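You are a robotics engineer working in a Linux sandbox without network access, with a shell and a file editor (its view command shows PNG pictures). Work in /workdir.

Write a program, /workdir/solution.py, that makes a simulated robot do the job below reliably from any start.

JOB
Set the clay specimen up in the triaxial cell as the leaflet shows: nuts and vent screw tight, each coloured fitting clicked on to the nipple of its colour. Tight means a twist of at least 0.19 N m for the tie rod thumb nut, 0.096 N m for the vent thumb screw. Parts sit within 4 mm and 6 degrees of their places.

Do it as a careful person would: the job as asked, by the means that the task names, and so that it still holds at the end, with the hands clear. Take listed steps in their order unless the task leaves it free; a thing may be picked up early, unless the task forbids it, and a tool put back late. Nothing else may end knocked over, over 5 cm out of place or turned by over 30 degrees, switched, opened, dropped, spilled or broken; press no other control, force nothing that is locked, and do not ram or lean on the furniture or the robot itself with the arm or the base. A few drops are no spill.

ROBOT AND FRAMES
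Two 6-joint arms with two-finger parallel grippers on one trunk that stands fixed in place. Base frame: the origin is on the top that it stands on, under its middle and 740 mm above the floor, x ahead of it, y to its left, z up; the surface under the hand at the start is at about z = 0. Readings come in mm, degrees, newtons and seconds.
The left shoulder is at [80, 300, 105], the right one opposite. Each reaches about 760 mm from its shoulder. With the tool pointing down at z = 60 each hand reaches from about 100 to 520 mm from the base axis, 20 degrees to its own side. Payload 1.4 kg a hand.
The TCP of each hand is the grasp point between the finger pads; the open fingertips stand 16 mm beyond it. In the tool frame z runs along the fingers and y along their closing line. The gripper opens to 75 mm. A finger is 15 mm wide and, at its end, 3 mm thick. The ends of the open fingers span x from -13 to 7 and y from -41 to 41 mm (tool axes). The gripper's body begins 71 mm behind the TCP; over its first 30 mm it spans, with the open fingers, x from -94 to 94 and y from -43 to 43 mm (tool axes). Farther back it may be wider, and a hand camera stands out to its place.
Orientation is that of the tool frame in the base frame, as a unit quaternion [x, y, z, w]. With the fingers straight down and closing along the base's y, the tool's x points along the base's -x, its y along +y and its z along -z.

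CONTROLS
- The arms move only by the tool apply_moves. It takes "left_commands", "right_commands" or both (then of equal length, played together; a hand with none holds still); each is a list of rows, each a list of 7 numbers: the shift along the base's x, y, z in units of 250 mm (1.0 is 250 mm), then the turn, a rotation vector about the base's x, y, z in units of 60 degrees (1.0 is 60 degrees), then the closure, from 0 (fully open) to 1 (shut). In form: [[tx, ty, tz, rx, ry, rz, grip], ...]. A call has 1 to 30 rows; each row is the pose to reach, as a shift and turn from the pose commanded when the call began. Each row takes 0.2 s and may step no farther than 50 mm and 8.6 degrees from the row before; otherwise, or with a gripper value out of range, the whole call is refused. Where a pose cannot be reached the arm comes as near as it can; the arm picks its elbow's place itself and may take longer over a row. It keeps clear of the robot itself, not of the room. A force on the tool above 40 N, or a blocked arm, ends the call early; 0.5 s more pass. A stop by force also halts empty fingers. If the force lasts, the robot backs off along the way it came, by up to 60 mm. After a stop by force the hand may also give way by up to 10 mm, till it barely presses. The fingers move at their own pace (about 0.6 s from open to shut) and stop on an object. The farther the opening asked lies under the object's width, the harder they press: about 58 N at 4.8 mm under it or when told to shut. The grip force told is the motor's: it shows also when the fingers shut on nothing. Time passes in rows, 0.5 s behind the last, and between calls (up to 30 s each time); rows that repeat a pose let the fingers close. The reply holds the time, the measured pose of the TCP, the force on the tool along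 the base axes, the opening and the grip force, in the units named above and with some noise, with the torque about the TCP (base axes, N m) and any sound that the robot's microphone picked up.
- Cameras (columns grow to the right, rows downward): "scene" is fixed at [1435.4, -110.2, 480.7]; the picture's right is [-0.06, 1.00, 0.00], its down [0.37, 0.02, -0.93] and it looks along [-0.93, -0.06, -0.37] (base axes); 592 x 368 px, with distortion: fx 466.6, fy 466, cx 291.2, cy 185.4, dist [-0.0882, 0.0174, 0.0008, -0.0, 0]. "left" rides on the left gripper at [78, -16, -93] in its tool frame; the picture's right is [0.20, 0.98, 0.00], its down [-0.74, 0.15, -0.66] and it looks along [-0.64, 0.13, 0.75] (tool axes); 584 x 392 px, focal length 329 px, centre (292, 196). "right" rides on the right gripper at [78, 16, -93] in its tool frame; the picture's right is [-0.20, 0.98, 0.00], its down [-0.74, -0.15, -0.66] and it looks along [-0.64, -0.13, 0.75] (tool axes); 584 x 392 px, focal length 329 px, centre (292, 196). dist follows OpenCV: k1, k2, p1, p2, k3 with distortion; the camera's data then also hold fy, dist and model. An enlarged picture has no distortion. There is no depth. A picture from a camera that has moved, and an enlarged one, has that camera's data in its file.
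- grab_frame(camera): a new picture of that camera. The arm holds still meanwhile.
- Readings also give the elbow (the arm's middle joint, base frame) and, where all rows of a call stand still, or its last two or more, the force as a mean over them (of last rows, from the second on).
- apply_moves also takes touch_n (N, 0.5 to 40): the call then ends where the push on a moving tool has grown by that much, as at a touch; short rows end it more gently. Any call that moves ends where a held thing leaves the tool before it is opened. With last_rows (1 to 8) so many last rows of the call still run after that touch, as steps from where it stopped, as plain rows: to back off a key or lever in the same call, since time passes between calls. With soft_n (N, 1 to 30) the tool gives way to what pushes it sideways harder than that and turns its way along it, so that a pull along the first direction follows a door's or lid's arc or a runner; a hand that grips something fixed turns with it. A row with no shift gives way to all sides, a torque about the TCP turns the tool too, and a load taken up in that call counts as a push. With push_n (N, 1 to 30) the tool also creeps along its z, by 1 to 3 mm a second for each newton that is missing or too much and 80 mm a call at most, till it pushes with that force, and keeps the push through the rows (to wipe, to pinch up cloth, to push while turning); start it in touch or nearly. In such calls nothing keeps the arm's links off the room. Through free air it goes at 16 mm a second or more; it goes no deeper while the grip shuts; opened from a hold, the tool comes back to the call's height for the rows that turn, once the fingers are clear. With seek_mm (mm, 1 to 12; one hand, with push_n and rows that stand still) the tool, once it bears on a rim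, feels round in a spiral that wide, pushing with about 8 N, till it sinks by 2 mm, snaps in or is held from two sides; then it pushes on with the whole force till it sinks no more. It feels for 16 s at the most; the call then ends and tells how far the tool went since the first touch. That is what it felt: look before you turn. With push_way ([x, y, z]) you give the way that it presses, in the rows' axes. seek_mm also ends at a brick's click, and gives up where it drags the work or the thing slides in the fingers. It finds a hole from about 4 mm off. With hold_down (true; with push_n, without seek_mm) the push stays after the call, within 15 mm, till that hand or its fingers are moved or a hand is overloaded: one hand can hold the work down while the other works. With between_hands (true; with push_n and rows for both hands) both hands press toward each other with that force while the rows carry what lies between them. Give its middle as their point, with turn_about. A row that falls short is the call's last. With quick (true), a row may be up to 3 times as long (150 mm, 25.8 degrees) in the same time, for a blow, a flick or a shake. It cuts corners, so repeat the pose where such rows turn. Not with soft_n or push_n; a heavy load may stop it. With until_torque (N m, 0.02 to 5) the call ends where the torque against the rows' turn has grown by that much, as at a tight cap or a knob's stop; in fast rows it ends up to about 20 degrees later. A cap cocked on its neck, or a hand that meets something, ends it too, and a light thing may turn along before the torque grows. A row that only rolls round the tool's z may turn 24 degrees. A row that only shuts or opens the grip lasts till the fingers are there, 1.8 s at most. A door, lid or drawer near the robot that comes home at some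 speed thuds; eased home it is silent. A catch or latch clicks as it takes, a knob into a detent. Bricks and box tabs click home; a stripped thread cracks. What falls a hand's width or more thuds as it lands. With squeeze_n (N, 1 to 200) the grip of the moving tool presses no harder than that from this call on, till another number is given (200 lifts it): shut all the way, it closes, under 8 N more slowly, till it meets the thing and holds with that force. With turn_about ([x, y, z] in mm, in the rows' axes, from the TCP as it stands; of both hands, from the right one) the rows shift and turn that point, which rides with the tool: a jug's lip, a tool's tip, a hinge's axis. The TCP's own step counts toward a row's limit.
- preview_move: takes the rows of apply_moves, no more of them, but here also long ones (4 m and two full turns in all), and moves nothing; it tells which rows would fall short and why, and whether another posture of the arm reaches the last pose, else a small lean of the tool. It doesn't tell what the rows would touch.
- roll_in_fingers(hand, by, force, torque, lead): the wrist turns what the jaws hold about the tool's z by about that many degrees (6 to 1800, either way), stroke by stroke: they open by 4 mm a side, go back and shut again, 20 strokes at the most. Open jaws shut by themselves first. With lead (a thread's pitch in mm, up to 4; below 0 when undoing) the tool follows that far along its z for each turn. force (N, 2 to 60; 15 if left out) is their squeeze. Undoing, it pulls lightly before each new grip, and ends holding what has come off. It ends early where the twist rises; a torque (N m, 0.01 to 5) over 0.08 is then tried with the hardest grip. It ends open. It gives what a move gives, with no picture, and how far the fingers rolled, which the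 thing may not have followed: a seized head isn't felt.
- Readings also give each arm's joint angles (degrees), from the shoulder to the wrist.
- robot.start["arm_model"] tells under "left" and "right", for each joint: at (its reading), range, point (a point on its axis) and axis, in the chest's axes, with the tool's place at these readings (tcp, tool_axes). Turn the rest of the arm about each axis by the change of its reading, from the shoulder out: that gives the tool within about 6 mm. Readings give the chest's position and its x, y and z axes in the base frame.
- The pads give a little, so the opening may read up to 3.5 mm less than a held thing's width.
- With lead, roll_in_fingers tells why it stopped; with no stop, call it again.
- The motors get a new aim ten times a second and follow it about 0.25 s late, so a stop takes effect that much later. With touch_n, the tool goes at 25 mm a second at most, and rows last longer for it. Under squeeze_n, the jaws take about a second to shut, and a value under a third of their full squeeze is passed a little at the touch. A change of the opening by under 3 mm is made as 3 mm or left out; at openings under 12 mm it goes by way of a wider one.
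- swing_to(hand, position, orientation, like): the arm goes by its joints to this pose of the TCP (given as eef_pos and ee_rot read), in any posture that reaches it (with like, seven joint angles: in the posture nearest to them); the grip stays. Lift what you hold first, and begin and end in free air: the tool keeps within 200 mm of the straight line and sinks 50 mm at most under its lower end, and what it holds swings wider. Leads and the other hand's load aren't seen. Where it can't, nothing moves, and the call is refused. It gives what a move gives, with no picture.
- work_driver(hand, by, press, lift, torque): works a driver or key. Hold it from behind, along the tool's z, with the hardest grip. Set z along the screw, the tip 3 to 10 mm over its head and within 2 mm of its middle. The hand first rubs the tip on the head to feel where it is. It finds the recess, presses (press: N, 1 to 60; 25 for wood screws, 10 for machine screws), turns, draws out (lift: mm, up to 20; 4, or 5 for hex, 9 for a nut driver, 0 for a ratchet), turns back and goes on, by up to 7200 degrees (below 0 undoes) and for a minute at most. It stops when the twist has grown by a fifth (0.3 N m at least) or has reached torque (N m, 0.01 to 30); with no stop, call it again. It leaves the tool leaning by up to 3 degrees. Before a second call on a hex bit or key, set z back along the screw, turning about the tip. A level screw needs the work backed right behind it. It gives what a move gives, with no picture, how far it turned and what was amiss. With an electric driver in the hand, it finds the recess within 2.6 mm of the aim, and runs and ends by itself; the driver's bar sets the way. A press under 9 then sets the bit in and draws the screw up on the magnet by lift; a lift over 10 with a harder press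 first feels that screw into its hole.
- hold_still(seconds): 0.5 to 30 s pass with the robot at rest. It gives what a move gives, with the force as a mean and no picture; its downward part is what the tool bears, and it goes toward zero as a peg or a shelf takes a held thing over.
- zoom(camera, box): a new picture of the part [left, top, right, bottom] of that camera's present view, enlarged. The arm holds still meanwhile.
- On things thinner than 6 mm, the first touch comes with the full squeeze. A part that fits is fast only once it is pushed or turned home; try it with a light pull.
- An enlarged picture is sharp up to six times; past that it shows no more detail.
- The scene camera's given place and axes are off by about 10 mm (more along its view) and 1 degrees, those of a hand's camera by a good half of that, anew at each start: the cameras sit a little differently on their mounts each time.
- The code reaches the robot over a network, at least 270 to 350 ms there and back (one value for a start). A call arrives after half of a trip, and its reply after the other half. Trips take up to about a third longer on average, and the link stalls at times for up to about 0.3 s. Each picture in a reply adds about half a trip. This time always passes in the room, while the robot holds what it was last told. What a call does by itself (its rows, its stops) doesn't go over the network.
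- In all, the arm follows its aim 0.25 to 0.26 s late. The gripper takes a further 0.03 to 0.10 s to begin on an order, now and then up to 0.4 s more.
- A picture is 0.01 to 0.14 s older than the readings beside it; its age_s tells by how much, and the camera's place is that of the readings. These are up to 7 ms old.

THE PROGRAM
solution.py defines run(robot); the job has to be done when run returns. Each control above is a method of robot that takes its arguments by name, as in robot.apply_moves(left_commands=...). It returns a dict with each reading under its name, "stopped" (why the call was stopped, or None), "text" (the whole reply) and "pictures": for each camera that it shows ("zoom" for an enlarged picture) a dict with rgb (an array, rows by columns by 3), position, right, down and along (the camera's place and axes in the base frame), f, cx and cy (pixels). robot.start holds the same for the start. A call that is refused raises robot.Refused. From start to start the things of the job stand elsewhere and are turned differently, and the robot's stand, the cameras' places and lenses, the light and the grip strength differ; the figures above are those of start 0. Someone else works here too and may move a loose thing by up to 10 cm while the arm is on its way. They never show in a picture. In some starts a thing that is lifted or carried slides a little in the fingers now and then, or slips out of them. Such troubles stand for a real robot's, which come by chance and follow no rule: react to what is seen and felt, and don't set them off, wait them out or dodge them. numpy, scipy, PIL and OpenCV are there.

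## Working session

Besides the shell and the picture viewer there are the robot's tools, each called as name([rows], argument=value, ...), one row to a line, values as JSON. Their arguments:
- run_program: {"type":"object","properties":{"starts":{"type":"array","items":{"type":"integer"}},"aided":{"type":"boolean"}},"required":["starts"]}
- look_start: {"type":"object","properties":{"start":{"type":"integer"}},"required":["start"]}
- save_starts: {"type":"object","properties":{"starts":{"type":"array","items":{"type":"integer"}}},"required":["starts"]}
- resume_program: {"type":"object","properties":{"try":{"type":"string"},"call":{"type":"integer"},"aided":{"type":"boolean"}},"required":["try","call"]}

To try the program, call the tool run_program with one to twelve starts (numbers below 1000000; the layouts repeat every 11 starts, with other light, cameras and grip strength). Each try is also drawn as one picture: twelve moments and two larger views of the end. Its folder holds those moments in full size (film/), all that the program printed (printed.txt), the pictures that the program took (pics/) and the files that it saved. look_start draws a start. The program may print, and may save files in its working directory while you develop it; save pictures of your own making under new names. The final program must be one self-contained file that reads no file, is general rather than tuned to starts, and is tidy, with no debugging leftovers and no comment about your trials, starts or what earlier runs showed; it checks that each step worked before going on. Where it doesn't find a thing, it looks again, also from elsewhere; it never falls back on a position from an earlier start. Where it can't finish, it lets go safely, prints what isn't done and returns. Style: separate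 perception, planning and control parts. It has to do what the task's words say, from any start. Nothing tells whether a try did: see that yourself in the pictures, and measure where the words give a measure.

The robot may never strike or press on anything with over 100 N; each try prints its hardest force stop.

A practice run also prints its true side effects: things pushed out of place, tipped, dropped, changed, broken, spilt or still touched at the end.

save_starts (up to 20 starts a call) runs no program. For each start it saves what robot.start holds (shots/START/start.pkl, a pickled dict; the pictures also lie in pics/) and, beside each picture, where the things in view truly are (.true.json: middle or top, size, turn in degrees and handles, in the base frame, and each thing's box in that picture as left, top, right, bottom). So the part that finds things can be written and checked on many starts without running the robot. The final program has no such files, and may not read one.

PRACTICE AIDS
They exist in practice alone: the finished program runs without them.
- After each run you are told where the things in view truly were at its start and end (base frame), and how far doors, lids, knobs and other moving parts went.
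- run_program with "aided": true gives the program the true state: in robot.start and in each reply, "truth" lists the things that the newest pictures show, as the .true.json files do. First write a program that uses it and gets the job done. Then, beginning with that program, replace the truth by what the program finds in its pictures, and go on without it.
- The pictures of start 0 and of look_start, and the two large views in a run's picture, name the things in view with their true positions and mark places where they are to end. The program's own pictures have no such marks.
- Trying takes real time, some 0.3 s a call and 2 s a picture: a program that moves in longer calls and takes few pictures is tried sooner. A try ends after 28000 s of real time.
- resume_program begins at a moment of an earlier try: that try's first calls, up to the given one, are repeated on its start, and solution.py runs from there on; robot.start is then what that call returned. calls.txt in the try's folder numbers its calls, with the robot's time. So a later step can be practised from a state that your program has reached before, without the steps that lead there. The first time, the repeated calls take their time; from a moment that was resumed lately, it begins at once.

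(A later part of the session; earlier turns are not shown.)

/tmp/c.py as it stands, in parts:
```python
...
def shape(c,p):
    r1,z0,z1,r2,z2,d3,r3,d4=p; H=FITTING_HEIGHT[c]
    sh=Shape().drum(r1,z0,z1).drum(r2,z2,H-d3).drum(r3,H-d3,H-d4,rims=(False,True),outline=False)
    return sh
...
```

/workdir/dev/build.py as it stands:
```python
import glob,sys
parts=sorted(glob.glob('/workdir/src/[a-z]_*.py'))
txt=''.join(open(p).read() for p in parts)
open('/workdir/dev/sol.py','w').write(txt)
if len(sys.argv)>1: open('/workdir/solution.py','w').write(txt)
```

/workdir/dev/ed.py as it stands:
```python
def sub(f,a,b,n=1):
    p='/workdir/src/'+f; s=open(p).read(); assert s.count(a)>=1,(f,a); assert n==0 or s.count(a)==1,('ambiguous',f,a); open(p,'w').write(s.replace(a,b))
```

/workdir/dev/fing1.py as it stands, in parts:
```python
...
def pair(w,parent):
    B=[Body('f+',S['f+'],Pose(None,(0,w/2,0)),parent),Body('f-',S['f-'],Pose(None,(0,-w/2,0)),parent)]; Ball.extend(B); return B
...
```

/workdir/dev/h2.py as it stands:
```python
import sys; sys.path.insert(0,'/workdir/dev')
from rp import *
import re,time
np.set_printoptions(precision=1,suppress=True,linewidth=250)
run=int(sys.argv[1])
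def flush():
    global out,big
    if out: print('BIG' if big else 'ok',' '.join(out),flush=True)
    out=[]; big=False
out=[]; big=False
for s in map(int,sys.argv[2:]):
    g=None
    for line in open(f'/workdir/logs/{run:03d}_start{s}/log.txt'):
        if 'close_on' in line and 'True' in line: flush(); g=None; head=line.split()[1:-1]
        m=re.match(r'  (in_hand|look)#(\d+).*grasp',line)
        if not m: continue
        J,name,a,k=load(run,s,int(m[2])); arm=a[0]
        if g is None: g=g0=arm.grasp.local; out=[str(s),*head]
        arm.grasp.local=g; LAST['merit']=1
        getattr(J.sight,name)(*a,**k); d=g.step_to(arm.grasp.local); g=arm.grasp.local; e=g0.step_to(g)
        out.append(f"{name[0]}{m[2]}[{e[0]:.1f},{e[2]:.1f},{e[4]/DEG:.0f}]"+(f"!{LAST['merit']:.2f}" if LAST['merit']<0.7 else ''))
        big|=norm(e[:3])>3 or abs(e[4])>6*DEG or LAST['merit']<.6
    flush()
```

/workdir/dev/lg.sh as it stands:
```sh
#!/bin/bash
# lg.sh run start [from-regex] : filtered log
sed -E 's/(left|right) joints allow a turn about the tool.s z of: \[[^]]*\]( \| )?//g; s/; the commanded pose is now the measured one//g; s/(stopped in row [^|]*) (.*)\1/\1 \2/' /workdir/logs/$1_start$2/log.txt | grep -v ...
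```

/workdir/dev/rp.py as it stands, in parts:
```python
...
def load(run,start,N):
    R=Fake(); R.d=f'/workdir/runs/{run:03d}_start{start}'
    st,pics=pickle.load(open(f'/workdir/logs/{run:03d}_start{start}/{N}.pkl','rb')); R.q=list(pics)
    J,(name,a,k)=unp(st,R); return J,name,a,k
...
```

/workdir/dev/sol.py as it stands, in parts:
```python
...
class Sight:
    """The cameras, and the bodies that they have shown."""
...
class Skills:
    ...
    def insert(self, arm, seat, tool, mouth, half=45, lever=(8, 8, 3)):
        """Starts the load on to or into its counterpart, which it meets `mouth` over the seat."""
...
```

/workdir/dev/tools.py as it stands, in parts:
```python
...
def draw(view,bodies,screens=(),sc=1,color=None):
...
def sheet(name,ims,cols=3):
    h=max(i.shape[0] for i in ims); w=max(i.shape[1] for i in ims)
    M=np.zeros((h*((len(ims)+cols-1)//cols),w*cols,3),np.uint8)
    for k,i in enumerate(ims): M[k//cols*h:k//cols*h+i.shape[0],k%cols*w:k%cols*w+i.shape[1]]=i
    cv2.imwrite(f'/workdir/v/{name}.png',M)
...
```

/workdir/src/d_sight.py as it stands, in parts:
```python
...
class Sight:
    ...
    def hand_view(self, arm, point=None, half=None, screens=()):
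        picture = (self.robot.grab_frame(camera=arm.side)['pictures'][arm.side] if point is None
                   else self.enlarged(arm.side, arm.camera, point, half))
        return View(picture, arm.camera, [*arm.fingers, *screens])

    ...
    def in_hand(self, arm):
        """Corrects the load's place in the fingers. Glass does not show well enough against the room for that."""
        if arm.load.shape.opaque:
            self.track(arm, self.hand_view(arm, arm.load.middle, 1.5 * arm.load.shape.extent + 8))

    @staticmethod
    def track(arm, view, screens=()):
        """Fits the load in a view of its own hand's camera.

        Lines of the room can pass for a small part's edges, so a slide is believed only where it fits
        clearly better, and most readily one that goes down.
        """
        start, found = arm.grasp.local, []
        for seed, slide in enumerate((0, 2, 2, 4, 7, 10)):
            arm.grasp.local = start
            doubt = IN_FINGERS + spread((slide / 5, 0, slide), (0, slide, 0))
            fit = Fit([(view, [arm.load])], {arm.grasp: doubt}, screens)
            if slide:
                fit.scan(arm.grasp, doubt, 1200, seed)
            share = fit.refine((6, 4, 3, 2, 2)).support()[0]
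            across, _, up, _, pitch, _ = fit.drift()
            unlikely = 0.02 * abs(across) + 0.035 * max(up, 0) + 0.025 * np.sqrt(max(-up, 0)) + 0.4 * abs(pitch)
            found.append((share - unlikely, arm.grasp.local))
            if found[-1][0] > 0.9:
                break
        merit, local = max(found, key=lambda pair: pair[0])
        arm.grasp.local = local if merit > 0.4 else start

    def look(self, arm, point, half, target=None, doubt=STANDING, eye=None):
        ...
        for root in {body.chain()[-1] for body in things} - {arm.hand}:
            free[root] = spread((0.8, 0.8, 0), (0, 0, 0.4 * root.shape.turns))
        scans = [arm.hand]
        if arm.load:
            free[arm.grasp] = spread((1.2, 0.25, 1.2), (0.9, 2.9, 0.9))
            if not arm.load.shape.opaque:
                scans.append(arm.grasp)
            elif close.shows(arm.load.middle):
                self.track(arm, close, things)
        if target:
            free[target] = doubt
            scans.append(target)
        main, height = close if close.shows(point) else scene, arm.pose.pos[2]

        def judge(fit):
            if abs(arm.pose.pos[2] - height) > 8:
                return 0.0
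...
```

```bash
cd /workdir; cat src/g_plan.py src/f_hand.py; cat dev/tracer.py
```

```text
# =====================================================================================
# Planning: clearances and paths
# =====================================================================================
FINGERS = {sign: finger_shape(sign) for sign in (1, -1)}
PALMS = {side: palm_shape(side) for side in SIDE_SIGN}
LINKS = [Shape().drum(55, -55, length + 55) for length in (UPPER_ARM, norm(FOREARM), WRIST_DROP)]
FULL_OPENING = 75.0
LINK_RADIUS, OWN_RADIUS = 39.0, 62.0


class Space:
    """The room that one arm has among the bodies, with a given opening and load.

    `load` is a shape and its pose in the tool's frame. The hand may touch the bodies in
    `by_hand` and the load those in `by_load` (None there stands for the table).
    """

    def __init__(self, model, bodies, opening, load=None, by_hand=(), by_load=()):
        self.model = model
        self.movers = [(FINGERS[sign], Pose(None, (0, sign * opening / 2, 0)), by_hand) for sign in FINGERS]
        self.movers.append((PALMS[model.side], Pose(), ()))
        if load:
            self.movers.append((*load, by_load))
        self.bodies = [(body, body.pose.inverse(), body.pose(body.shape.skin)) for body in bodies]
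        self.tops = [skin[:, 2].max() for _, _, skin in self.bodies]
        self.middles = np.array([body.middle for body in bodies])
        self.extents = np.array([body.shape.extent for body in bodies])

    def hand_gap(self, tool, limit):
        """How near the hand and its load come to anything, if it is nearer than the limit."""
        for shape, local, allowed in self.movers:
            pose = tool @ local
            points, back = pose(shape.skin), pose.inverse()
            if None not in allowed:
                limit = min(limit, points[:, 2].min())
            apart = np.linalg.norm(self.middles - pose(shape.middle), axis=1) - self.extents - shape.extent
            for i in np.flatnonzero(apart < limit):
                body, inverse, skin = self.bodies[i]
                if body not in allowed:
                    limit = min(body.shape.gap(inverse(points), limit), shape.gap(back(skin), limit))
        return limit

    def gap(self, joints, limit):
        tool, (root, shoulder, elbow, bend, wrist, _), axes = self.model.chain(joints)
        knee = elbow + np.cross(bend - elbow, axes[2]) / 10
        ends = ((shoulder, elbow, 6), (elbow - 10 * axes[2], elbow + 10 * axes[2], 2), (knee, bend, 9),
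                (bend, wrist, 3), (wrist, wrist + 50 * unit(np.cross(axes[2], bend - wrist)), 2))
        links = np.vstack([np.linspace(*end) for end in ends])
        near = min(limit + LINK_RADIUS, links[:, 2].min())
        lowest = links[:, 2].min()
        for (body, inverse, _), top in zip(self.bodies, self.tops):
            if top > lowest - near:
                near = body.shape.gap(inverse(links), near)
        near -= LINK_RADIUS
        if joints[2] > 110:
            own = np.vstack([np.linspace(root * (1, 1, 0), root, 4), np.linspace(shoulder, elbow, 9)])
            near = PALMS[self.model.side].gap(tool.inverse()(own), near + OWN_RADIUS) - OWN_RADIUS
        return self.hand_gap(tool, near)

    def ease(self, poses):
        """How freely the arm takes all these poses: about 1 at best, and under 0 if it cannot."""
        room, gap, postures = 18.0, 16.0, []
        for pose in poses:
            postures.append(self.model.solve(pose))
            room = min(room, self.model.room(postures[-1]) - 1)
            if room < 0:
                return -1.0
        for joints in postures:
            gap = self.gap(joints, gap)
            if gap < 2:
                return -1.0
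        room, gap = room / 18, (gap - 2) / 14
        twisted = max(abs(joints[4] - 90) / 250 + abs(joints[5]) / 500 for joints in postures)
        return min(room, gap) * (0.8 + 0.1 * (room + gap) - twisted)

    def sweep(self, a, b):
        """About how far any part of the hand moves between two postures."""
        return float(np.abs(b - a) @ (600, 600, 520, 330, 260, 150)) * DEG

    def passable(self, a, b, margin):
        """Whether the straight way between two postures keeps the margin that each posture needs."""
        length, done = max(self.sweep(a, b), 1e-6), 0.0
        while done < length:
            joints = a + (b - a) * done / length
            gap, needed = self.gap(joints, 90), margin(joints)
            if gap < needed:
                return False
            done += max(gap - needed / 2, 5)
        return True

    def route(self, start, goal, wanted):
        """Postures that lead from start to goal in straight steps, or None.

        The margin grows from what there is at the two ends to the wanted one.
        """
        ends = [(end, self.gap(end, wanted + 1) - 1) for end in (start, goal)]

        def margin(joints):
            return min(wanted, *(gap + 0.08 * self.sweep(joints, end) for end, gap in ends))

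        if self.passable(start, goal, margin):
            return [start, goal]
        chance = np.random.default_rng(0)
        trees = [[[start]], [[goal]]]
        for turn in range(600):
            own, other = trees[turn % 2], trees[1 - turn % 2]
            wish = start + (goal - start) * chance.uniform(-0.2, 1.2)
            wish = wish + chance.normal((0, -14, -5, 0, 0, 0), (15, 15, 15, 20, 15, 25)) * (1 + turn / 200)
            wish = np.clip(wish, JOINT_LOW + (8, 8, 20, 8, 8, 8), JOINT_HIGH - 8)
            branch = min(own, key=lambda path: self.sweep(path[-1], wish))
            step = branch[-1] + (wish - branch[-1]) * min(1, chance.uniform(60, 400) / self.sweep(branch[-1], wish))
            too_high = self.model.chain(step)[0].pos[2] > 500
            if too_high or self.gap(step, 50) < wanted or not self.passable(branch[-1], step, margin):
                continue
            own.append(branch + [step])
            facing = min(other, key=lambda path: self.sweep(path[-1], step))
            if self.passable(step, facing[-1], margin):
                path = own[-1] + facing[::-1]
                return self.straighten(path[::-1] if turn % 2 else path, margin)
        return None

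    def straighten(self, path, margin):
        if len(path) <= 2:
            return path
        last = next((i for i in range(len(path) - 1, 1, -1) if self.passable(path[0], path[i], margin)), 1)
        return [path[0]] + self.straighten(path[last:], margin)


def finger_shape(sign):
    """One finger in the tool's axes, with its pad at y = 0."""
    named = dict(tip=(6.2, -0.36, 15.4), heel=(-6.1, -0.24, 14.7), tip_back=(6.2, 2.82, 15.4),
                 heel_back=(-6.1, 2.82, 14.7), front=(6.7, 2.73, -46.8), rear=(-47.2, 1.6, -31.8),
                 rear_back=(-47.7, 12.8, -31.8), bend=(6.1, 7.7, -11.6), rib=(6.1, 20.4, -41.8))
    at = {name: np.multiply(point, (1, sign, 1)) for name, point in named.items()}
    root = np.multiply([(7, 3, -62), (7, 26, -62), (7, 26, -50), (-60, 26, -50), (-60, 3, -62), (-60, 26, -62)],
                       (1, sign, 1))
    shape = Shape().block([point for name, point in at.items() if name != 'rib'])
    shape.block([at['bend'], at['front'], at['rear'], at['rear_back'], *root])
    for a, b in (('tip', 'front'), ('heel', 'rear'), ('tip', 'heel'), ('tip_back', 'bend'),
                 ('bend', 'rib'), ('tip', 'tip_back')):
        trim = unit(at[b] - at[a]) * (1.5 if norm(at[b] - at[a]) > 8 else 0.7)
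        shape.lines.append((at[a] + trim, at[b] - trim))
    tail = [(x, y * sign, z) for x, z in ((-48, -32), (-60, -62), (-93, -53), (-93, -62)) for y in (8, 25)]
    return shape.block(tail)


def palm_shape(side):
    """The gripper's rails and motor and the camera on its stalk, in the tool's axes."""
    shape = Shape().box((-88, -44, -86), (0, 44, -58), edges=False)
    shape.box((-98, -17, -114), (-70, 17, -86), edges=False).drum(30, -195, -86, (-44, 0))
    cube = camera_mount(side)([(x, y, z) for x in (-13, 13) for y in (-11, 11) for z in (-26, -2)])
    stalk = [np.add(end, (0, y, z)) for end in (cube.mean(axis=0), (-44, 0, -120)) for y in (-4, 4) for z in (-4, 4)]
    return shape.block(cube).block(stalk)


class ArmModel:
    """Where the tool truly is for given joint readings, learnt from the hand camera's pictures.

    The unknowns come in sixes: the tool's seat on the wrist, the arm's seat on the table,
    the joints' zeros, their give under load and their play. The last three are a shift of
    the tool that the joints make up between them.
    """
    MEAN = np.r_[np.zeros(18), 0, 0.045, 0.08, 0.33, 0.8, 0.3, 0.13, 0.01, 0.01, 0.02, 0.03, 0.02, 0, 0, 0]
    SIGMA = np.r_[0.8, 0.8, 0.8, 0.5, 0.5, 0.5, 4, 4, 2, 0.8, 0.8, 0.5, 1.5, 1.0, 1.5, 4.0, 2.5, 3.0,
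                  1e-3, 0.02, 0.05, 0.1, 0.5, 0.3, 0.05, 0.02, 0.02, 0.03, 0.03, 0.03, 16, 12, 6]
    UNITS = np.array([1, 1, 1, DEG, DEG, DEG])
    SCATTER = spread(0.5, 0.09)
    STRAIGHTEST = 40.0

    def __init__(self, side):
        self.side = side
        self.adopt(self.MEAN)
        self.covariance = np.diag(self.SIGMA ** 2)
        self.samples = []

    def torques(self, joints, load=0.0):
        tool, points, axes = arm_chain(self.side, joints)
        masses = np.array([0, 1.2, 0.9, 0.45, 0.4, 0.6, load])
        middles = np.vstack([points[0], (points[1:4] + points[2:5]) / 2,
                             tool([(-44, 0, -160), (-44, 0, -85), (0, 0, 0)])])
        moments = np.array([masses[j:] @ (middles[j:] - points[j]) for j in range(6)])
        return 9.81e-3 * (moments[:, 0] * axes[:, 1] - moments[:, 1] * axes[:, 0])

    def shares(self, joints):
        """The joints' turns that shift the tool by a millimetre along each axis."""
        lever = levers(self.side, joints)
        return lever @ np.linalg.inv(lever.T @ lever + 0.012 ** 2 * np.eye(6))[:, :3] / 1000 / DEG

    def adopt(self, values):
        foot = Pose(None, arm_root(self.side) * (1, 1, 0))
        self.values, self.zeros, self.give, self.shift = values, values[12:18], values[18:24], values[30:]
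        self.tool_seat = Pose().nudged(values[:6] * self.UNITS)
        self.trim = Pose()
        self.arm_seat = foot.nudged(values[6:12] * self.UNITS) @ foot.inverse()
        stretched = np.array([0, 60, self.STRAIGHTEST, 30, 90, 0])
        self.elbow_limit = self.STRAIGHTEST + max(self.shares(stretched)[2] @ self.shift, -8)

    def factors(self, joints, slack=np.zeros(6), load=0.0, push=0.0):
        """How the true joint angles change with the unknowns."""
        return np.hstack([np.eye(6), np.diag(self.torques(joints, load) - push), -np.diag(slack), self.shares(joints)])

    def true_joints(self, joints, factors):
        return joints + factors @ self.values[12:]

    def predict(self, joints, factors):
        """The tool's true pose and how it changes, along its own axes, with the unknowns."""
        tool, points, axes = arm_chain(self.side, self.true_joints(joints, factors))
        tool = tool @ self.tool_seat

        def turning(about, directions):
            return DEG * np.c_[np.cross(directions, tool.pos - about) @ tool.rot, directions @ tool.rot].T

        slopes = np.hstack([np.diag(self.UNITS), np.r_[tool.rot.T, np.zeros((3, 3))],
                            turning(arm_root(self.side) * (1, 1, 0), np.eye(3)), turning(points, axes) @ factors])
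        return self.arm_seat @ tool, slopes

    def doubt(self, joints, factors):
        slopes = self.predict(joints, factors)[1]
        return slopes @ self.covariance @ slopes.T + self.SCATTER

    def learn(self, joints, factors, seen, information):
        """Adds a pose of the tool that a picture gave and estimates the unknowns again."""
        weight = np.linalg.solve(np.eye(6) + information @ self.SCATTER, information)
        self.samples.append((joints, factors, seen, weight))
        for _ in range(3):
            total, pull = np.diag(self.SIGMA ** -2.0), (self.MEAN - self.values) / self.SIGMA ** 2
            for joints, factors, seen, weight in self.samples:
                pose, slopes = self.predict(joints, factors)
                miss = pose.step_to(seen)
                if len(self.samples) > 4:
                    weight = weight / (1 + miss @ weight @ miss / 25)
                total += slopes.T @ weight @ slopes
                pull += slopes.T @ weight @ miss
            self.covariance = np.linalg.inv(total)
            self.adopt(self.values + self.covariance @ pull)

    def chain(self, true):
        """The tool's pose and the joints' places and axes for true joint angles."""
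        tool, points, axes = arm_chain(self.side, true)
        return self.arm_seat @ tool @ self.tool_seat @ self.trim, self.arm_seat(points), axes

    def solve(self, pose):
        """The true joint angles that give the tool this pose, or None."""
        return solve_joints(self.side, self.arm_seat.inverse() @ pose @ (self.tool_seat @ self.trim).inverse())

    def reading(self, true, load=0.0, push=0.0):
        """What the joints read, play aside, at these true angles."""
        joints = true - self.zeros
        for _ in range(20):
            miss = true - self.true_joints(joints, self.factors(joints, load=load, push=push))
            joints = joints + miss
            if np.abs(miss).max() < 0.01 or joints[2] < self.STRAIGHTEST - 6:
                break
        return joints

    def room(self, true):
        """How many degrees a posture is from the joints' stops and from a straight elbow."""
        if true is None:
            return -90.0
        return min(joint_room(true), joint_room(true - self.zeros), true[2] - self.elbow_limit)
"""dev only: logs a run to /workdir/logs/<run>/ ; mode by start number"""
import fcntl,os,sys,re,time,pickle,traceback,io
import sol
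from sol import *
np.set_printoptions(precision=1,suppress=True,linewidth=250)
RUN=os.path.basename(os.getcwd()); START=int(RUN.split('start')[-1]) if 'start' in RUN else 0
D='/workdir/logs/'+RUN; LOG=None; J=None; R=None; N=0
def log(*a):
    LOG.write(' '.join(map(str,a))+'\n'); LOG.flush()
class Proxy:
    def __init__(s,r): s.r,s.start,s.Refused,s.n,s.clock,s.pics,s.truth,s.last=r,r.start,r.Refused,0,0,[],None,None
    def __getattr__(s,name):
        f=getattr(s.r,name)
        def g(**k):
            try: rep=f(**k)
            except s.Refused as e: log('  REFUSED',name,e); raise
            s.n+=1; s.clock=rep.get('clock',s.clock)
            if rep.get('truth') and k.get('camera')=='scene': s.truth=rep['truth']
            if name in('zoom','grab_frame'): s.pics.append((s.n,{c:{a:b for a,b in p.items() if a!='rgb'} for c,p in rep['pictures'].items()}))
            else:
                s.last=rep
                odd=[l for l in rep.get('text','').splitlines() if not l.startswith(('left_','right_','chest','clock','stops so','truth','left joints','right joints')) and l.strip()]
                if odd or rep.get('stopped'): log(f'  call{s.n} t{s.clock:.0f}',(' | '.join(odd) or rep.get('stopped')).replace('; the commanded pose is now the measured one','')[:260])
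            return rep
        return g
class Pk(pickle.Pickler):
    def persistent_id(s,o):
        if o is R: return('robot',)
        if isinstance(o,Shape): return SID.get(id(o))
        if isinstance(o,np.ndarray) and o.ndim==3 and o.size>1e5: return('img',o.shape)
SID={id(v):(n,k) for n in('SHAPES','FINGERS','PALMS') for k,v in getattr(sol,n).items()}; SID.update({id(v):('LINKS',k) for k,v in enumerate(LINKS)})
def state(args):
    b=io.BytesIO(); Pk(b).dump((J,args)); return b.getvalue()
TN={'base':'cell base','disc':'disc','specimen':'specimen','pad':'pad','chamber':'chamber','head':'head','ram':'ram','nut':'nut','vent screw':'vent','red':'coupler','blue':'coupler','yellow':'sensor'}
def err(b):
    if not R.truth or b.name not in TN: return ''
    c=[np.array(t['centre'],float) for t in R.truth if TN[b.name] in t['name']]
    h=[t['size'][2] for t in R.truth if TN[b.name] in t['name']]
    if not c: return ''
    p=b.pose((0,-27.5*(b.name=='base'),0)); e=min((p+b.pose.axis*z/2-x for x,z in zip(c,h)),key=norm)
    return f'E{e}'
def six(a,b):
    return f'{b.pos-a.pos}{turn_of(b.rot@a.rot.T)/DEG}'
MER=[]
bf=Sight.best_fit
def best_fit(*a):
    m=bf(*a); MER.append(m); return m
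Sight.best_fit=staticmethod(best_fit)
DEPTH=0
def seeing(name):
    f=getattr(Sight,name)
    def g(s,*a,**k):
        global N,DEPTH
        if DEPTH: return f(s,*a,**k)
        N+=1; st=state((name,a,k)); R.pics.clear(); MER.clear(); arm=a[0] if a else None
        tgt=a[3] if name=='look' and len(a)>3 else a[1] if name=='search' else None
        before={x:x.pose for x in s.bodies}; h0=arm and arm.pose; g0=arm and arm.load and arm.held; t=time.process_time(); DEPTH+=1
        lock=open(f'/workdir/logs/lock{os.getpid()%3}','w')
        if name in('survey','search'): fcntl.flock(lock,fcntl.LOCK_EX)
        try: r=f(s,*a,**k)
        finally: lock.close(); DEPTH-=1; pickle.dump((st,list(R.pics)),open(f'{D}/{N}.pkl','wb'))
        o=f'  {name}#{N} c{R.n} {r if isinstance(r,(bool,np.bool_)) else ""} {np.round(MER,2).tolist()} {time.process_time()-t:.0f}s'
        if name in('look','place_hand'): o+=' hand'+six(h0,arm.pose)
        if arm and arm.load: o+=f' grasp{arm.pose.rot@(arm.held.pos-g0.pos)}{arm.pose.rot@turn_of(arm.held.rot@g0.rot.T)/DEG}'+(err(arm.load) if name=='look' else '')
        if tgt: o+=f' {tgt.name}{tgt.pose.pos-before[tgt].pos}{wrap(tgt.pose.yaw-before[tgt].yaw)/DEG:.0f}'+err(tgt)
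        if name=='survey': o+=' doubtful '+str([b.name for b in r])+' '+' '.join(b.name+err(b) for b in s.bodies if b.parent is None and b.name in TN)
        log(o); return r
    setattr(Sight,name,g)
for n in('look','in_hand','place_hand','search','survey'): seeing(n)
def after(cls,name,show):
    raw=cls.__dict__[name]; f=getattr(cls,name)
    def g(*a,**k):
        r=f(*a,**k); o=show(a,r)
        if o: log('  '+o)
        return r
    setattr(cls,name,staticmethod(g) if isinstance(raw,staticmethod) else g)
def gs(r): return 'NONE' if r[1] is None else f'{r[0]:.2f} az{r[1].azimuth:.0f} t{r[1].tilt}'
def force(arm): return np.array(R.last.get(arm.side+'_ft_force'))
TR=[]
def tr():
    o=' '.join(TR); TR.clear(); return o
def miss(arm):
    w=arm.model.chain(arm.wanted)[0]; return -arm.miss(w)
after(Arm,'steer',lambda a,r:TR.append('%.1f,%.1f,%.1f'%tuple(miss(a[0]))))
after(Arm,'settle',lambda a,r:f'settle {r:.1f} '+tr()[-60:])
after(Arm,'grip',lambda a,r:a[1]==0 and f'shut {a[0].opening:.1f} miss{miss(a[0])} F{R.last[a[0].side+"_gripper_force"]}')
after(Arm,'press',lambda a,r:f'press {a[2]} miss{miss(a[0])} F{force(a[0])} tilt{np.arccos(-a[0].pose.axis[2])/DEG:.0f}/{np.arccos(-a[1].axis[2])/DEG:.0f} '+tr())
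after(Sight,'centre_on_trunk',lambda a,r:None)
after(Sight,'learn_arm',lambda a,r:f'learnt {r} elbow {a[1].model.elbow_limit:.0f}')
after(Skills,'close_on',lambda a,r:f'close_on {a[2].body.name} az{a[2].azimuth:.0f} t{a[2].tilt} {r}')
after(Skills,'insert',lambda a,r:'insert '+tr())
after(Skills,'feel_for_hole',lambda a,r:f'FEEL {r} miss{miss(a[0])} after '+tr())
after(Skills,'descend',lambda a,r:'descend '+tr())
after(Skills,'stack',lambda a,r:'left '+tr())
after(Skills,'release',lambda a,r:f'released {r.name} at {r.pose.pos} off{r.pose.pos-a[1].pose.pos} t{R.clock:.0f}')
after(Skills,'travel',lambda a,r:f'at {a[1].side[0]}{a[1].pose.pos} miss{miss(a[1])} c{R.n} w{a[1].opening:.1f} '+tr())
after(Skills,'gauge',lambda a,r:f'z {a[2].pose.pos[2]:.2f}')
after(Skills,'tighten',lambda a,r:f'TIGHT {r}')
after(Skills,'put_back',lambda a,r:'PUT BACK')
after(Sight,'learn_mount',lambda a,r:f'mount {r} '+six(camera_mount(a[0].side),a[0].camera.local))
after(Planner,'slide',lambda a,r:'slide '+gs(r)+(f' {a[2].pose.pos[:2]},{a[2].pose.yaw/DEG:.0f}->{r[2].pos[:2]},{r[2].yaw/DEG:.0f}' if r[2] else ''))
after(Planner,'arc',lambda a,r:f'arc {r and tuple(map(int,r))}')
g0_=Arm.grip
def grip(s,o,*a,**k):
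    if sys._getframe(1).f_code.co_name=='tighten' and o: log(f'  twist {s.torque[2]:.2f} miss{miss(s)} az{bearing(ahead(s.pose))/DEG:.0f}')
    return g0_(s,o,*a,**k)
Arm.grip=grip
def carry_out(s,step,*a):
    def f(*a):
        log(f'## {step.__name__}{a} try{s.failures} t{R.clock:.0f} c{R.n} real{time.time()-T0:.0f}')
        open(f'{D}/step{R.n}.pkl','wb').write(state(None))
        try: return step(*a)
        except Trouble as e: log('  !!!',e,'>'.join(f.name for f in traceback.extract_tb(e.__traceback__)[1:] if f.name!='g'),tr()); raise
    return co(s,f,*a)
co=Job.carry_out; Job.carry_out=carry_out
ini=Job.__init__
def init(s,r):
    global J
    ini(s,r); J=s
Job.__init__=init
def run(robot,choose=None):
    global LOG,R,T0
    os.makedirs(D,exist_ok=True); LOG=open(D+'/log.txt','w'); R=Proxy(robot); T0=time.time()
    if choose:
        st=Job.steps; Job.steps=lambda s:choose(s,st(s),START)
    try: sol.run(R)
    except Exception: log(traceback.format_exc()); print('crash')
    log(f'## end t{R.clock:.0f} c{R.n} real{time.time()-T0:.0f} cpu{time.process_time():.0f}')
```

```bash
cd /workdir; cat > /tmp/e1.py <<'E'
import sys; sys.path.insert(0,'/workdir/dev')
from ed import sub
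sub('d_sight.py','''            self.track(arm, self.hand_view(arm, arm.load.middle, 1.5 * arm.load.shape.extent + 8))

    @staticmethod
    def track(arm, view, screens=()):
        """Fits the load in a view of its own hand's camera.
''','''            self.track(arm, self.hand_view(arm, arm.load.middle, 1.5 * arm.load.shape.extent + 8), (2, 2, 4, 7, 10))

    @staticmethod
    def track(arm, view, slides, screens=()):
        """Fits the load in a view of its own hand's camera, trying slides of about these lengths.
''')
sub('d_sight.py','enumerate((0, 2, 2, 4, 7, 10)):\n','enumerate((0, *slides)):\n')
sub('d_sight.py','''            found.append((share - unlikely, arm.grasp.local))
            if found[-1][0] > 0.9:
                break
''','''            if abs(up) < 2 + 2 * slide:
                found.append((share - unlikely, arm.grasp.local))
            if max(merit for merit, _ in found) > 0.9 - 0.075 * min(seed, 2):
                break
''')
sub('d_sight.py','start, found = arm.grasp.local, []\n','start, found = arm.grasp.local, [(0.4, arm.grasp.local)]\n')
sub('d_sight.py','''        merit, local = max(found, key=lambda pair: pair[0])
        arm.grasp.local = local if merit > 0.4 else start
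''','''        arm.grasp.local = max(found, key=lambda pair: pair[0])[1]
''')
sub('d_sight.py','self.track(arm, close, things)','self.track(arm, close, (1.5,), things)')
E
python3 /tmp/e1.py; python3 dev/build.py; export OMP_NUM_THREADS=1; (timeout 560 python3 dev/h2.py 63 330 331 332 333 334 335 336 337 338 339 340 > /tmp/h63.txt 2>&1 &) ; timeout 560 python3 dev/h2.py 64 341 342 343 344 345 346 347 348 349 350 351 > /tmp/h64.txt 2>&1; grep -c ^ok /tmp/h6?.txt; grep -hv ^ok /tmp/h6?.txt | cut -c1-220
```

```text
/tmp/h63.txt:155
/tmp/h64.txt:179
BIG 331 specimen az78 t47 i32[2.6,1.0,-0] i33[3.1,0.9,0] l34[3.0,0.8,0] l35[3.1,1.3,2]
BIG 333 blue az-30 t28 i7[0.1,-16.8,-8] i8[-0.1,-16.8,-8]
BIG 334 disc az6 t43 i26[3.0,-1.4,-1] i27[1.1,-0.9,0] l28[0.5,-0.8,0] l29[-0.6,-0.6,0]
BIG 334 disc az-6 t49 i38[-2.0,0.7,-0] i39[-2.5,0.8,-0] l40[-2.9,0.8,-0] l41[-3.0,0.9,-1]
BIG 335 chamber az48 t59 i52[0.0,0.0,0] l54[-2.6,0.7,-1] l55[-3.0,0.8,-1]
BIG 335 washer az54 t48 i70[-0.6,0.1,-0] i72[-0.3,-0.3,4] l73[0.4,-1.1,7]
BIG 335 washer az72 t48 i76[-0.1,-1.6,6] i78[-0.1,-0.5,0] l79[1.0,-0.5,-0]
BIG 336 chamber az54 t59 i52[0.0,0.0,0] l54[-0.5,0.7,-2] l55[-3.2,0.7,-1]
BIG 337 chamber az54 t59 i54[0.0,0.0,0] l56[-3.5,0.3,-2] l57[-3.0,0.3,-2]
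BIG 337 washer az72 t48 i66[0.1,-0.9,7] i68[-0.0,-0.9,7] l69[-1.4,-0.7,8]
BIG 337 washer az66 t48 i72[-0.2,-0.3,-0] i74[-0.8,-1.8,8] l75[1.0,-1.5,5]
BIG 338 specimen az42 t55 i32[1.1,-1.4,-0] i33[0.1,-2.7,2] l34[0.5,-4.0,3] l35[0.9,-5.8,3]
BIG 338 chamber az60 t59 i52[0.0,0.0,0] l54[-0.4,1.5,-1] l55[-0.6,0.5,-0] l56[-3.8,1.3,-1]
BIG 338 nut az60 t42 i83[0.6,-0.1,-0] i85[0.6,-0.1,-0] l86[3.3,-0.7,-1]
BIG 338 nut az78 t45 i96[-0.3,0.0,-2] i98[-0.4,-2.3,-2] l99[1.7,-2.6,-1]
BIG 339 washer az66 t38 i72[0.6,-0.8,1] i74[0.8,-0.8,1] l75[3.5,-1.4,0]
BIG 341 chamber az48 t59 i52[0.0,0.0,0] l54[-2.9,0.5,-1] l55[-2.5,0.8,-1]
BIG 342 chamber az66 t59 i67[0.0,0.0,0] l69[-1.8,1.6,-0] l70[-4.3,1.1,-0]
BIG 342 washer az54 t48 i82[-0.0,-1.3,6] i84[-0.2,-0.1,-0] l85[0.3,-0.3,1]
BIG 342 washer az84 t48 i94[0.1,-0.6,6] i96[0.1,-0.6,6] l97[-1.6,-0.5,7]
BIG 343 chamber az48 t59 i52[0.0,0.0,0] l54[-2.1,-0.6,-1] l55[-3.4,-1.2,-1]
BIG 344 chamber az36 t51 i54[0.0,0.0,0] l56[-2.2,-0.6,-2] l57[-3.0,-1.0,-2]
BIG 345 vent screw az78 t41 i131[-0.5,2.7,-3] i133[-3.1,3.3,-1] l134[-1.6,3.1,-0]
BIG 346 specimen az0 t55 i18[1.7,0.2,-1] i19[3.0,0.5,1]
BIG 347 chamber az54 t59 i52[0.0,0.0,0] l54[0.1,1.1,-1] l55[-2.9,3.7,-1]
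BIG 348 chamber az54 t59 i55[0.0,0.0,0] l57[-1.3,1.3,-1] l58[-4.3,-0.0,-1]
BIG 349 chamber az48 t59 i52[0.0,0.0,0] l54[0.6,1.8,-1] l55[-2.7,0.5,-2]
BIG 349 washer az72 t38 i64[0.7,-0.5,1] i66[1.0,-0.6,1] l67[3.7,-1.3,0]
BIG 351 ram az78 t45 i21[0.4,-0.4,-1] i22[-0.3,-0.1,-1] l23[-0.4,-0.1,-1] l24[-1.6,0.1,-0] i25[-0.2,-0.3,-2] l26[2.7,-1.7,-0]
```

```bash
cd /workdir; W=200 dev/lg.sh 63 338 'pile..specimen' 'pile_disc' | head -24; cat dev/rp.py
```

```text
"""offline replay of a logged look: job,res,views=replay(run,start,N)"""
import os; os.environ['OMP_NUM_THREADS']='1'
import sys,io; sys.path.insert(0,'/workdir/dev')
from tools import *
import sol
class Fake:
    class Refused(Exception): pass
    def __init__(s): s.q=[]
    def zoom(s,**k):
        n,p=s.q.pop(0)
        import glob
        fs=sorted(glob.glob(s.d+'/pics/*.png'),key=lambda f:int(os.path.basename(f).split('_')[0]))[3:]
        calls=[int(l.split()[0]) for l in open(s.d+'/calls.txt') if l.split()[-1] in('zoom','grab_frame')]
        if len(fs)!=len(calls): print('count mismatch',len(fs),len(calls))
        return {'pictures':{c:dict(d,rgb=cv2.imread(fs[calls.index(n)])[:,:,::-1].copy()) for c,d in p.items()}}
    grab_frame=zoom
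def unp(b,R):
    class U(pickle.Unpickler):
        def persistent_load(s,i):
            if i[0]=='robot': return R
            if i[0]=='img': return np.zeros(i[1],np.uint8)
            return getattr(sol,i[0])[i[1]]
    return U(io.BytesIO(b)).load()
def load(run,start,N):
    R=Fake(); R.d=f'/workdir/runs/{run:03d}_start{start}'
    st,pics=pickle.load(open(f'/workdir/logs/{run:03d}_start{start}/{N}.pkl','rb')); R.q=list(pics)
    J,(name,a,k)=unp(st,R); return J,name,a,k
def step(run,start,c):
    return unp(open(f'/workdir/logs/{run:03d}_start{start}/step{c}.pkl','rb').read(),Fake())[0]
LAST={}
_bf=Sight.best_fit
def bf(sights,free,*a):
    m=_bf(sights,free,*a); LAST.update(sights=sights,merit=m,free=free); return m
Sight.best_fit=staticmethod(bf)
def six(a,b): return f'{np.round(b.pos-a.pos,1)}{np.round(turn_of(b.rot@a.rot.T)/DEG,1)}'
def replay(run,start,N,show=True):
    J,name,a,k=load(run,start,N); arm=a[0]; h=arm.pose; g=arm.load and arm.held
    r=getattr(J.sight,name)(*a,**k)
    o=f'{start}#{N} {name} {LAST.get("merit",0):.2f} hand{six(h,arm.pose)}'
    if g: o+=f' grasp{np.round(arm.pose.rot@(arm.held.pos-g.pos),1)}{np.round(arm.pose.rot@turn_of(arm.held.rot@g.rot.T)/DEG,1)} net{np.round(turn_of(arm.held.rot@aim(0,0).T@aim(0,0))/DEG*0+arm.load.pose.lean,1)}'
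    print(o)
    return J,[draw(v,b,J.sight.bodies) for v,b in LAST['sights']] if show else Nonesed: can't read /workdir/logs/63_start338/log.txt: No such file or directory
```

```bash
cd /workdir; W=200 dev/lg.sh 063 338 'pile..specimen' 'pile_disc' | head -24; cat dev/tools.py; cat > dev/h3.py <<'E'
import sys; sys.path.insert(0,'/workdir/dev')
from rp import *
run,s=int(sys.argv[1]),int(sys.argv[2]); ims=[]; g=None
tk=Sight.track; V=[]
def track(arm,view,*a):
    V.append(view); return tk(arm,view,*a)
Sight.track=staticmethod(track)
for n in map(int,sys.argv[3:]):
    J,name,a,k=load(run,s,n); arm=a[0]
    if g is not None: arm.grasp.local=g
    getattr(J.sight,name)(*a,**k); g=arm.grasp.local
    ims.append(draw(V[-1],[arm.load]+arm.fingers,[]))
sheet('a',ims,2)
E
python3 dev/h3.py 63 338 32 33 34 35
```

```text
## pile('specimen', 46.0) try0 t578 c370 real589
  at r[626.8 -81.3 103.5] miss[ 0.6  0.3 -3.1] c372 w56.1 
  look#31 c375 True [0.95] 1s hand[-0.9 -0.4 -1.4][-0.2 -0.5 -0.6] specimen[ 0.1 -0.3 -0.1]0E[-3.8 -0.8 -0.1]
  settle 2.0 .7,-3.4 0.7,-1.0,-3.3 0.0,0.3,-2.6 0.0,0.3,-2.4 0.1,0.3,-2.0
  shut 38.1 miss[-0.2  0.4 -0. ] F5.6
  close_on specimen az42 t55 True
  in_hand#32 c384  [0.97] 0s grasp[ 0.4  1.4 -1.4][ 0.7  0.6 -0. ]
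  at r[360.1 -83.5 119.4] miss[ 0.1 -3.5 -2.9] c385 w37.8 
  in_hand#33 c386  [0.96] 0s grasp[-2.5  0.2 -1.2][ 0.   1.4 -0. ]
  settle 2.3 -2.9 0.8,-0.6,-3.5 0.6,-0.5,-3.5 0.5,-1.0,-2.8 0.4,-0.1,-2.2
  look#34 c394 True [0.96] 1s hand[-0.7 -1.2 -0.9][-0.3 -0.2  0.4] grasp[-0.5  0.1 -1.3][ 0.2  1.3 -0. ]E[-3.1 -0.8 -0.4]
  look#35 c410 True [1.0] 1s hand[0.5 0.9 1. ][ 0.1 -0.1  0. ] grasp[ 0.1 -0.1 -1.7][-0.   0.4 -0. ]E[-2.7 -0.7  0.7]
  settle 0.9 1.6 0.8,-0.3,-1.1 0.2,-1.5,-1.4 -0.3,-1.8,-1.0 0.2,-0.6,-0.7
  press 2 miss[ 1.1 -0.3  1.8] F[0.1 0.1 1.5] tilt59/58 -0.3,-0.9,-0.2 0.2,-0.6,1.4 0.3,-0.4,2.7 0.5,-0.2,2.8 0.2,-0.4,3.5
  press 0 miss[ 1.1 -0.3  0.7] F[-1.3  0.2 -0.4] tilt59/58 
  released specimen at [456.3 -86.5  46. ] off[ 0.9 -0.3 -0. ] t657
  left 1.6,-0.0,-3.1 2.9,0.5,-1.6 -0.2,-1.5,-1.7 0.9,-1.5,-0.0 0.4,1.1,0.5 -0.0,-0.2,0.7 0.1,-0.1,0.6 1.0,-0.4,-0.6
  look#36 c436 True [0.99] 1s hand[-0.  -0.6 -0.6][ 0.2  0.2 -0.1] specimen[-0.2  0.2  0.2]-0E[-3.6 -0.3  0.2]
## pile_disc(122.0,) try0 t669 c436 real674
import sys; sys.path.insert(0,'/workdir/dev')
from sol import *
import pickle, json
np.set_printoptions(precision=2,suppress=True,linewidth=170)
def draw(view,bodies,screens=(),sc=1,color=None):
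    im=cv2.resize(view.rgb[:,:,::-1].copy(),None,fx=sc,fy=sc,interpolation=cv2.INTER_CUBIC)
    for b in bodies:
        e=Edges(view,b,[*bodies,*screens],4)
        if not len(e): continue
        e.search(2); g,t=e.misfit(1.5)
        for p,k in zip(e.pixels,t):
            p=((p+.5)*sc-.5).round().astype(int)
            cv2.circle(im,tuple(p.tolist()),1 if sc>1 else 0,color or ((255,0,255) if k>.25 else (0,0,255)),-1)
    return im
def sheet(name,ims,cols=3):
    h=max(i.shape[0] for i in ims); w=max(i.shape[1] for i in ims)
    M=np.zeros((h*((len(ims)+cols-1)//cols),w*cols,3),np.uint8)
    for k,i in enumerate(ims): M[k//cols*h:k//cols*h+i.shape[0],k%cols*w:k%cols*w+i.shape[1]]=i
    cv2.imwrite(f'/workdir/v/{name}.png',M)
def loadlog(run):
    import glob
    d=glob.glob(f'/workdir/runs/{run:03d}_*')[0]
    L=pickle.load(open(d+'/log.pkl','rb'))
    for l in L: l['pic']['rgb']=cv2.imread(f"{d}/{l['name']}.png")[:,:,::-1].copy()
    return {l['name']:l for l in L},d
def shift_search(view,bodies,reach,screens=(),blur=2.0):
    g=cv2.GaussianBlur(view.rgb.astype(np.float32),(0,0),1.0)
    gx,gy=cv2.Sobel(g,cv2.CV_32F,1,0)/8,cv2.Sobel(g,cv2.CV_32F,0,1)/8
    mag=np.sqrt((gx**2+gy**2).sum(2))
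    maps=[]
    for k in range(8):
        a=k*np.pi/8; d=np.linalg.norm(gx*np.cos(a)+gy*np.sin(a),axis=2)
        m=(d/(mag+1e-3))**8*np.clip((mag-2)/10,0,1)
        m=cv2.GaussianBlur(m,(0,0),blur); m-=cv2.GaussianBlur(m,(0,0),4*blur)
        maps.append(np.pad(m,reach))
    S=np.zeros((2*reach+1,)*2,np.float32)
    for b in bodies:
        e=Edges(view,b,[*bodies,*screens],5)
        for p,n in zip(e.pixels.round().astype(int),e.normals):
            S+=maps[int(round(np.arctan2(n[1],n[0])/np.pi*8))%8][p[1]:p[1]+2*reach+1,p[0]:p[0]+2*reach+1]
    i=np.unravel_index(S.argmax(),S.shape)
    return np.array([i[1]-reach,i[0]-reach]),S.max()
```

View /workdir/v/a.png

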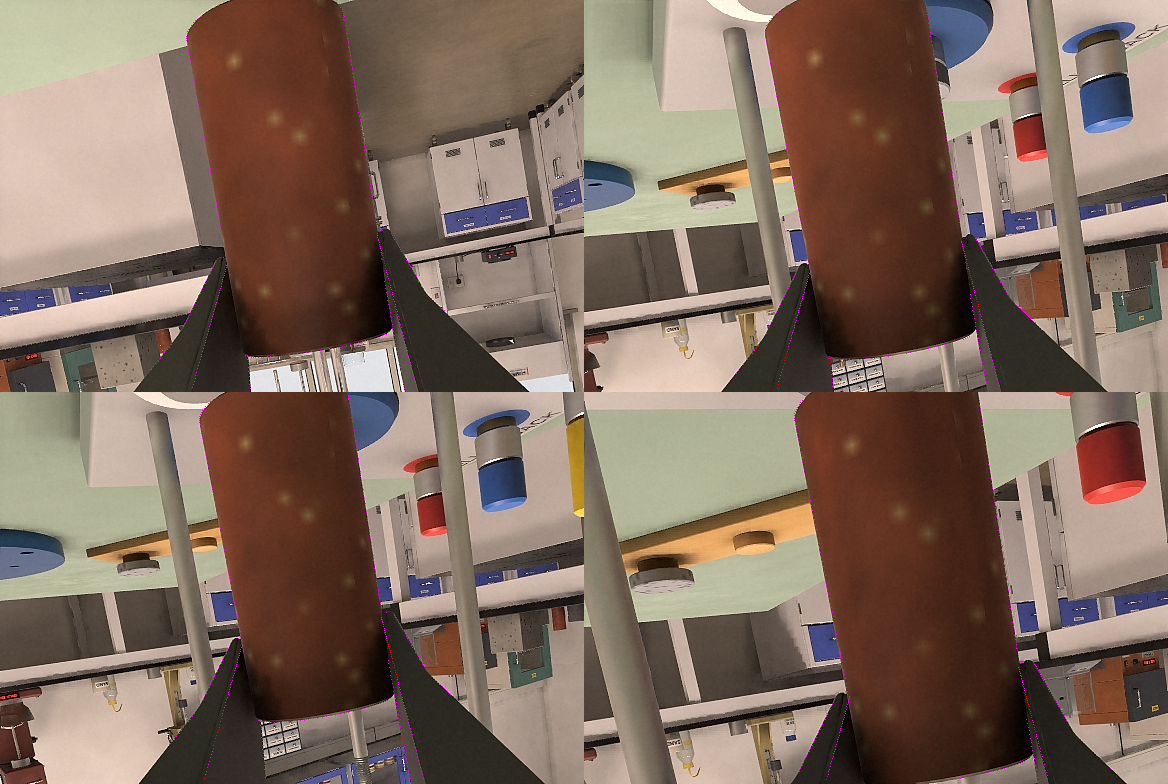

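```bash
cd /workdir; for d in logs/06[234]_*; do n=$(grep -c 'search#' $d/log.txt); [ $n -gt 0 ] && { echo "== $d $n"; grep -B3 -m1 'search#' $d/log.txt | cut -c1-170; }; done; ls runs/064_start342; cat runs/064_start342/printed.txt | head
```

```text
== logs/062_start120 1
  at l[388.9  76.8 181.8] miss[-0.  -1.   2.1] c49 w74.9 
  learnt 6 elbow 32
  call52 t93  right joints allow a turn about the tool's z of: [120.0, -120.0]
  search#2 c66 True [0.87] 2s head[ 35.7 -23.7   0. ]-131E[ 3.7 -2.  -0.5]
== logs/062_start221 6
  at l[385.9  80.8 181.3] miss[-1.  -0.4  1.6] c49 w75.0 
  learnt 6 elbow 32
  call52 t96  right joints allow a turn about the tool's z of: [120.0, -120.0]
  search#2 c66 True [0.96] 3s chamber[0.5 0.4 0. ]0E[-3.   2.1  0. ]
== logs/062_start230 1
  call372 t595  right joints allow a turn about the tool's z of: [130.0, -120.0]
  call373 t598  right joints allow a turn about the tool's z of: [130.0, -120.0]
  at r[162.6 -31.5 117.6] miss[ 5.2 -1.7  1.5] c373 w74.4 
  search#40 c387 True [0.69] 2s nut[ 38.5 -42.6  -0. ]-120E[ 2.5 -2.   0. ]
== logs/063_start330 1
  look#81 c829 False [0.17] 2s hand[0. 0. 0.][0. 0. 0.] nut[0. 0. 0.]0E[-34.7 -17.1   0. ]
  close_on nut az66 t42 False
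  at r[159.8 -57.4 129. ] miss[2.1 0.7 0.1] c831 w74.9 
  search#82 c845 True [0.79] 2s nut[38.1 16.2 -0. ]-145E[ 3.4 -0.9  0. ]
== logs/063_start334 1
  look#92 c882 False [0.25] 2s hand[0. 0. 0.][0. 0. 0.] nut[0. 0. 0.]0E[ 56.1 -18.4   0. ]
  close_on nut az66 t42 False
  at r[179.5 -48.3 133.3] miss[-0.6 -0.8 -1.8] c884 w74.6 
  search#93 c898 True [0.9] 3s nut[43.2 54.8 -0. ]-162E[-1.7  0.4 -0. ]
== logs/063_start337 1
  shut 0.0 miss[ 0.5  0.3 -0.2] F39.1
  close_on chamber az54 t59 False
  at r[267.3  39.2 140.2] miss[1.9 0.3 1.6] c531 w75.1 
  search#52 c545 True [0.9] 3s chamber[ 1.1 -0.5  0.5]-30E[ 0.7 -0.2  0. ]
== logs/063_start339 1
  shut 0.0 miss[ 0.6  0.4 -0.1] F42.0
  close_on chamber az54 t55 False
  at r[276.6  41.4 173.4] miss[ 1.4 -0.1 -1.3] c525 w74.5 
  search#52 c539 True [0.91] 3s chamber[-0.9  1.2  0.1]-54E[-0.9 -0.3  0. ]
== logs/063_start340 12
  settle 2.3 .0,0.7 0.9,1.0,0.5 -0.3,0.8,-2.0 -0.3,0.5,-2.1 -0.4,0.0,-2.2
  shut 0.0 miss[ 3.1 -0.3  2.3] F37.5
  close_on chamber az6 t55 False
  search#15 c211 True [0.92] 2s chamber[-13.  -14.9   0. ]0E[-2.9  2.4  0. ]
== logs/064_start341 31
  !!! the nut slipped out of the fingers start_nut>install>put_screw>start_on>go>travel>follow>play>pause>feel_load 
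## start_nut(2,) try1 t1597 c1005 real1702
  at r[210.1 -13.5 127.2] miss[ 0.2 -0.5 -1.2] c1008 w74.9 
  search#108 c1022 True [0.85] 3s nut[-24.1 -78.1   8. ]-121E[ 4.5  0.  -5. ]
== logs/064_start342 39
  at r[ 663.  -129.8   71.5] miss[0.1 0.6 2.6] c231 w55.7 
  look#20 c234 False [0.48] 2s hand[1.  1.3 0.4][0.3 0.1 0.4] pad[-1.5  1.1  0. ]0E[8.6 2.6 0. ]
  close_on pad az18 t48 False
  search#21 c249 False [0.79] 3s pad[ 0.  0. -0.]0E[8.6 2.6 0. ]
== logs/064_start344 1
  at l[328.1 217.   68.5] miss[-1.  -1.5  1.7] c53 w40.0 
  look#2 c56 False [0.1] 2s hand[0. 0. 0.][0. 0. 0.] red[0. 0. 0.]0E[37.1 69.4 -0. ]
  close_on red az-18 t40 False
  search#3 c71 True [0.89] 2s red[-39.5 -68.1   0. ]-0E[-2.3  1.3 -0. ]
== logs/064_start345 3
  look#51 c533 False [0.47] 1s hand[ 1.2  5.2 -0.6][-0.6 -0.8 -0. ] chamber[-2.8 -5.1 -0.3]-0E[-2.8  2.3 -0.3]
  close_on chamber az66 t51 False
  at r[174.2  58.5 170.9] miss[ 0.4 -0.   0.5] c535 w75.1 
  search#52 c549 True [0.9] 2s chamber[ 2.4 -1.6  0.3]-60E[-0.4  0.7  0. ]
== logs/064_start346 21
  look#31 c334 False [0.17] 1s hand[0. 0. 0.][0. 0. 0.] specimen[0. 0. 0.]0E[-1.3  2.9  0. ]
  close_on specimen az-18 t43 False
  at r[ 438.2 -418.3  116.4] miss[-0.4 -0.8 -0.2] c336 w74.7 
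  search#32 c350 True [0.98] 3s specimen[-3.4 -2.2 -0. ]18E[-4.8  0.6 -0. ]
== logs/064_start348 1
  look#6 c99 False [0.19] 2s hand[0. 0. 0.][0. 0. 0.] blue[0. 0. 0.]0E[-32.  223.1 -27. ]
  close_on blue az-24 t28 False
  at l[386.4 152.1 134.9] miss[1.  0.4 0.2] c101 w74.8 
  search#7 c115 True [0.95] 2s blue[-3.6 57.1 -0. ]-0E[-3.6  1.2  0. ]
== logs/064_start349 4
  look#75 c745 False [0.41] 2s hand[ 2.5  0.2 -1.1][ 0.2 -0.1  0.9] washer[-1.8 -1.  -1.8]0
  at l[351.6 297.6 295.6] miss[ 0.6 -0.7  1.4] c747 w74.9 
  at r[ 337.2 -148.5  130.2] miss[ 0.6 -0.4 -0.7] c749 w74.9 
  search#76 c763 False [0.95] 4s washer[-0.  0. -0.]-0
== logs/064_start350 1
  look#105 c981 False [0.14] 2s hand[0. 0. 0.][0. 0. 0.] nut[0. 0. 0.]0E[-75.8  54.4   0. ]
  close_on nut az72 t42 False
  at r[153.9  30.2 124.4] miss[ 1.2 -1.4 -1.5] c983 w74.7 
  search#106 c997 True [0.83] 2s nut[ 77.  -59.2  -0. ]-115E[ 1.3 -4.8 -0. ]
== logs/064_start351 25
  look#40 c424 False [0.22] 2s hand[0. 0. 0.][0. 0. 0.] specimen[0. 0. 0.]0E[-93.3 -98.9  19. ]
  close_on specimen az42 t47 False
  at r[226.4 -83.3 123. ] miss[0.3 0.4 1.5] c426 w74.6 
  search#41 c440 False [0.81] 5s specimen[0. 0. 0.]0E[-93.3 -98.9  19. ]
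calls.txt
film
film.png
pics
printed.txt
solution.py
Stopped: there is no free way for the right arm. Not done: starting the vent screw, running the vent screw down, tightening the vent screw, the ram
Put in place, but not seen there afterwards: pad
```

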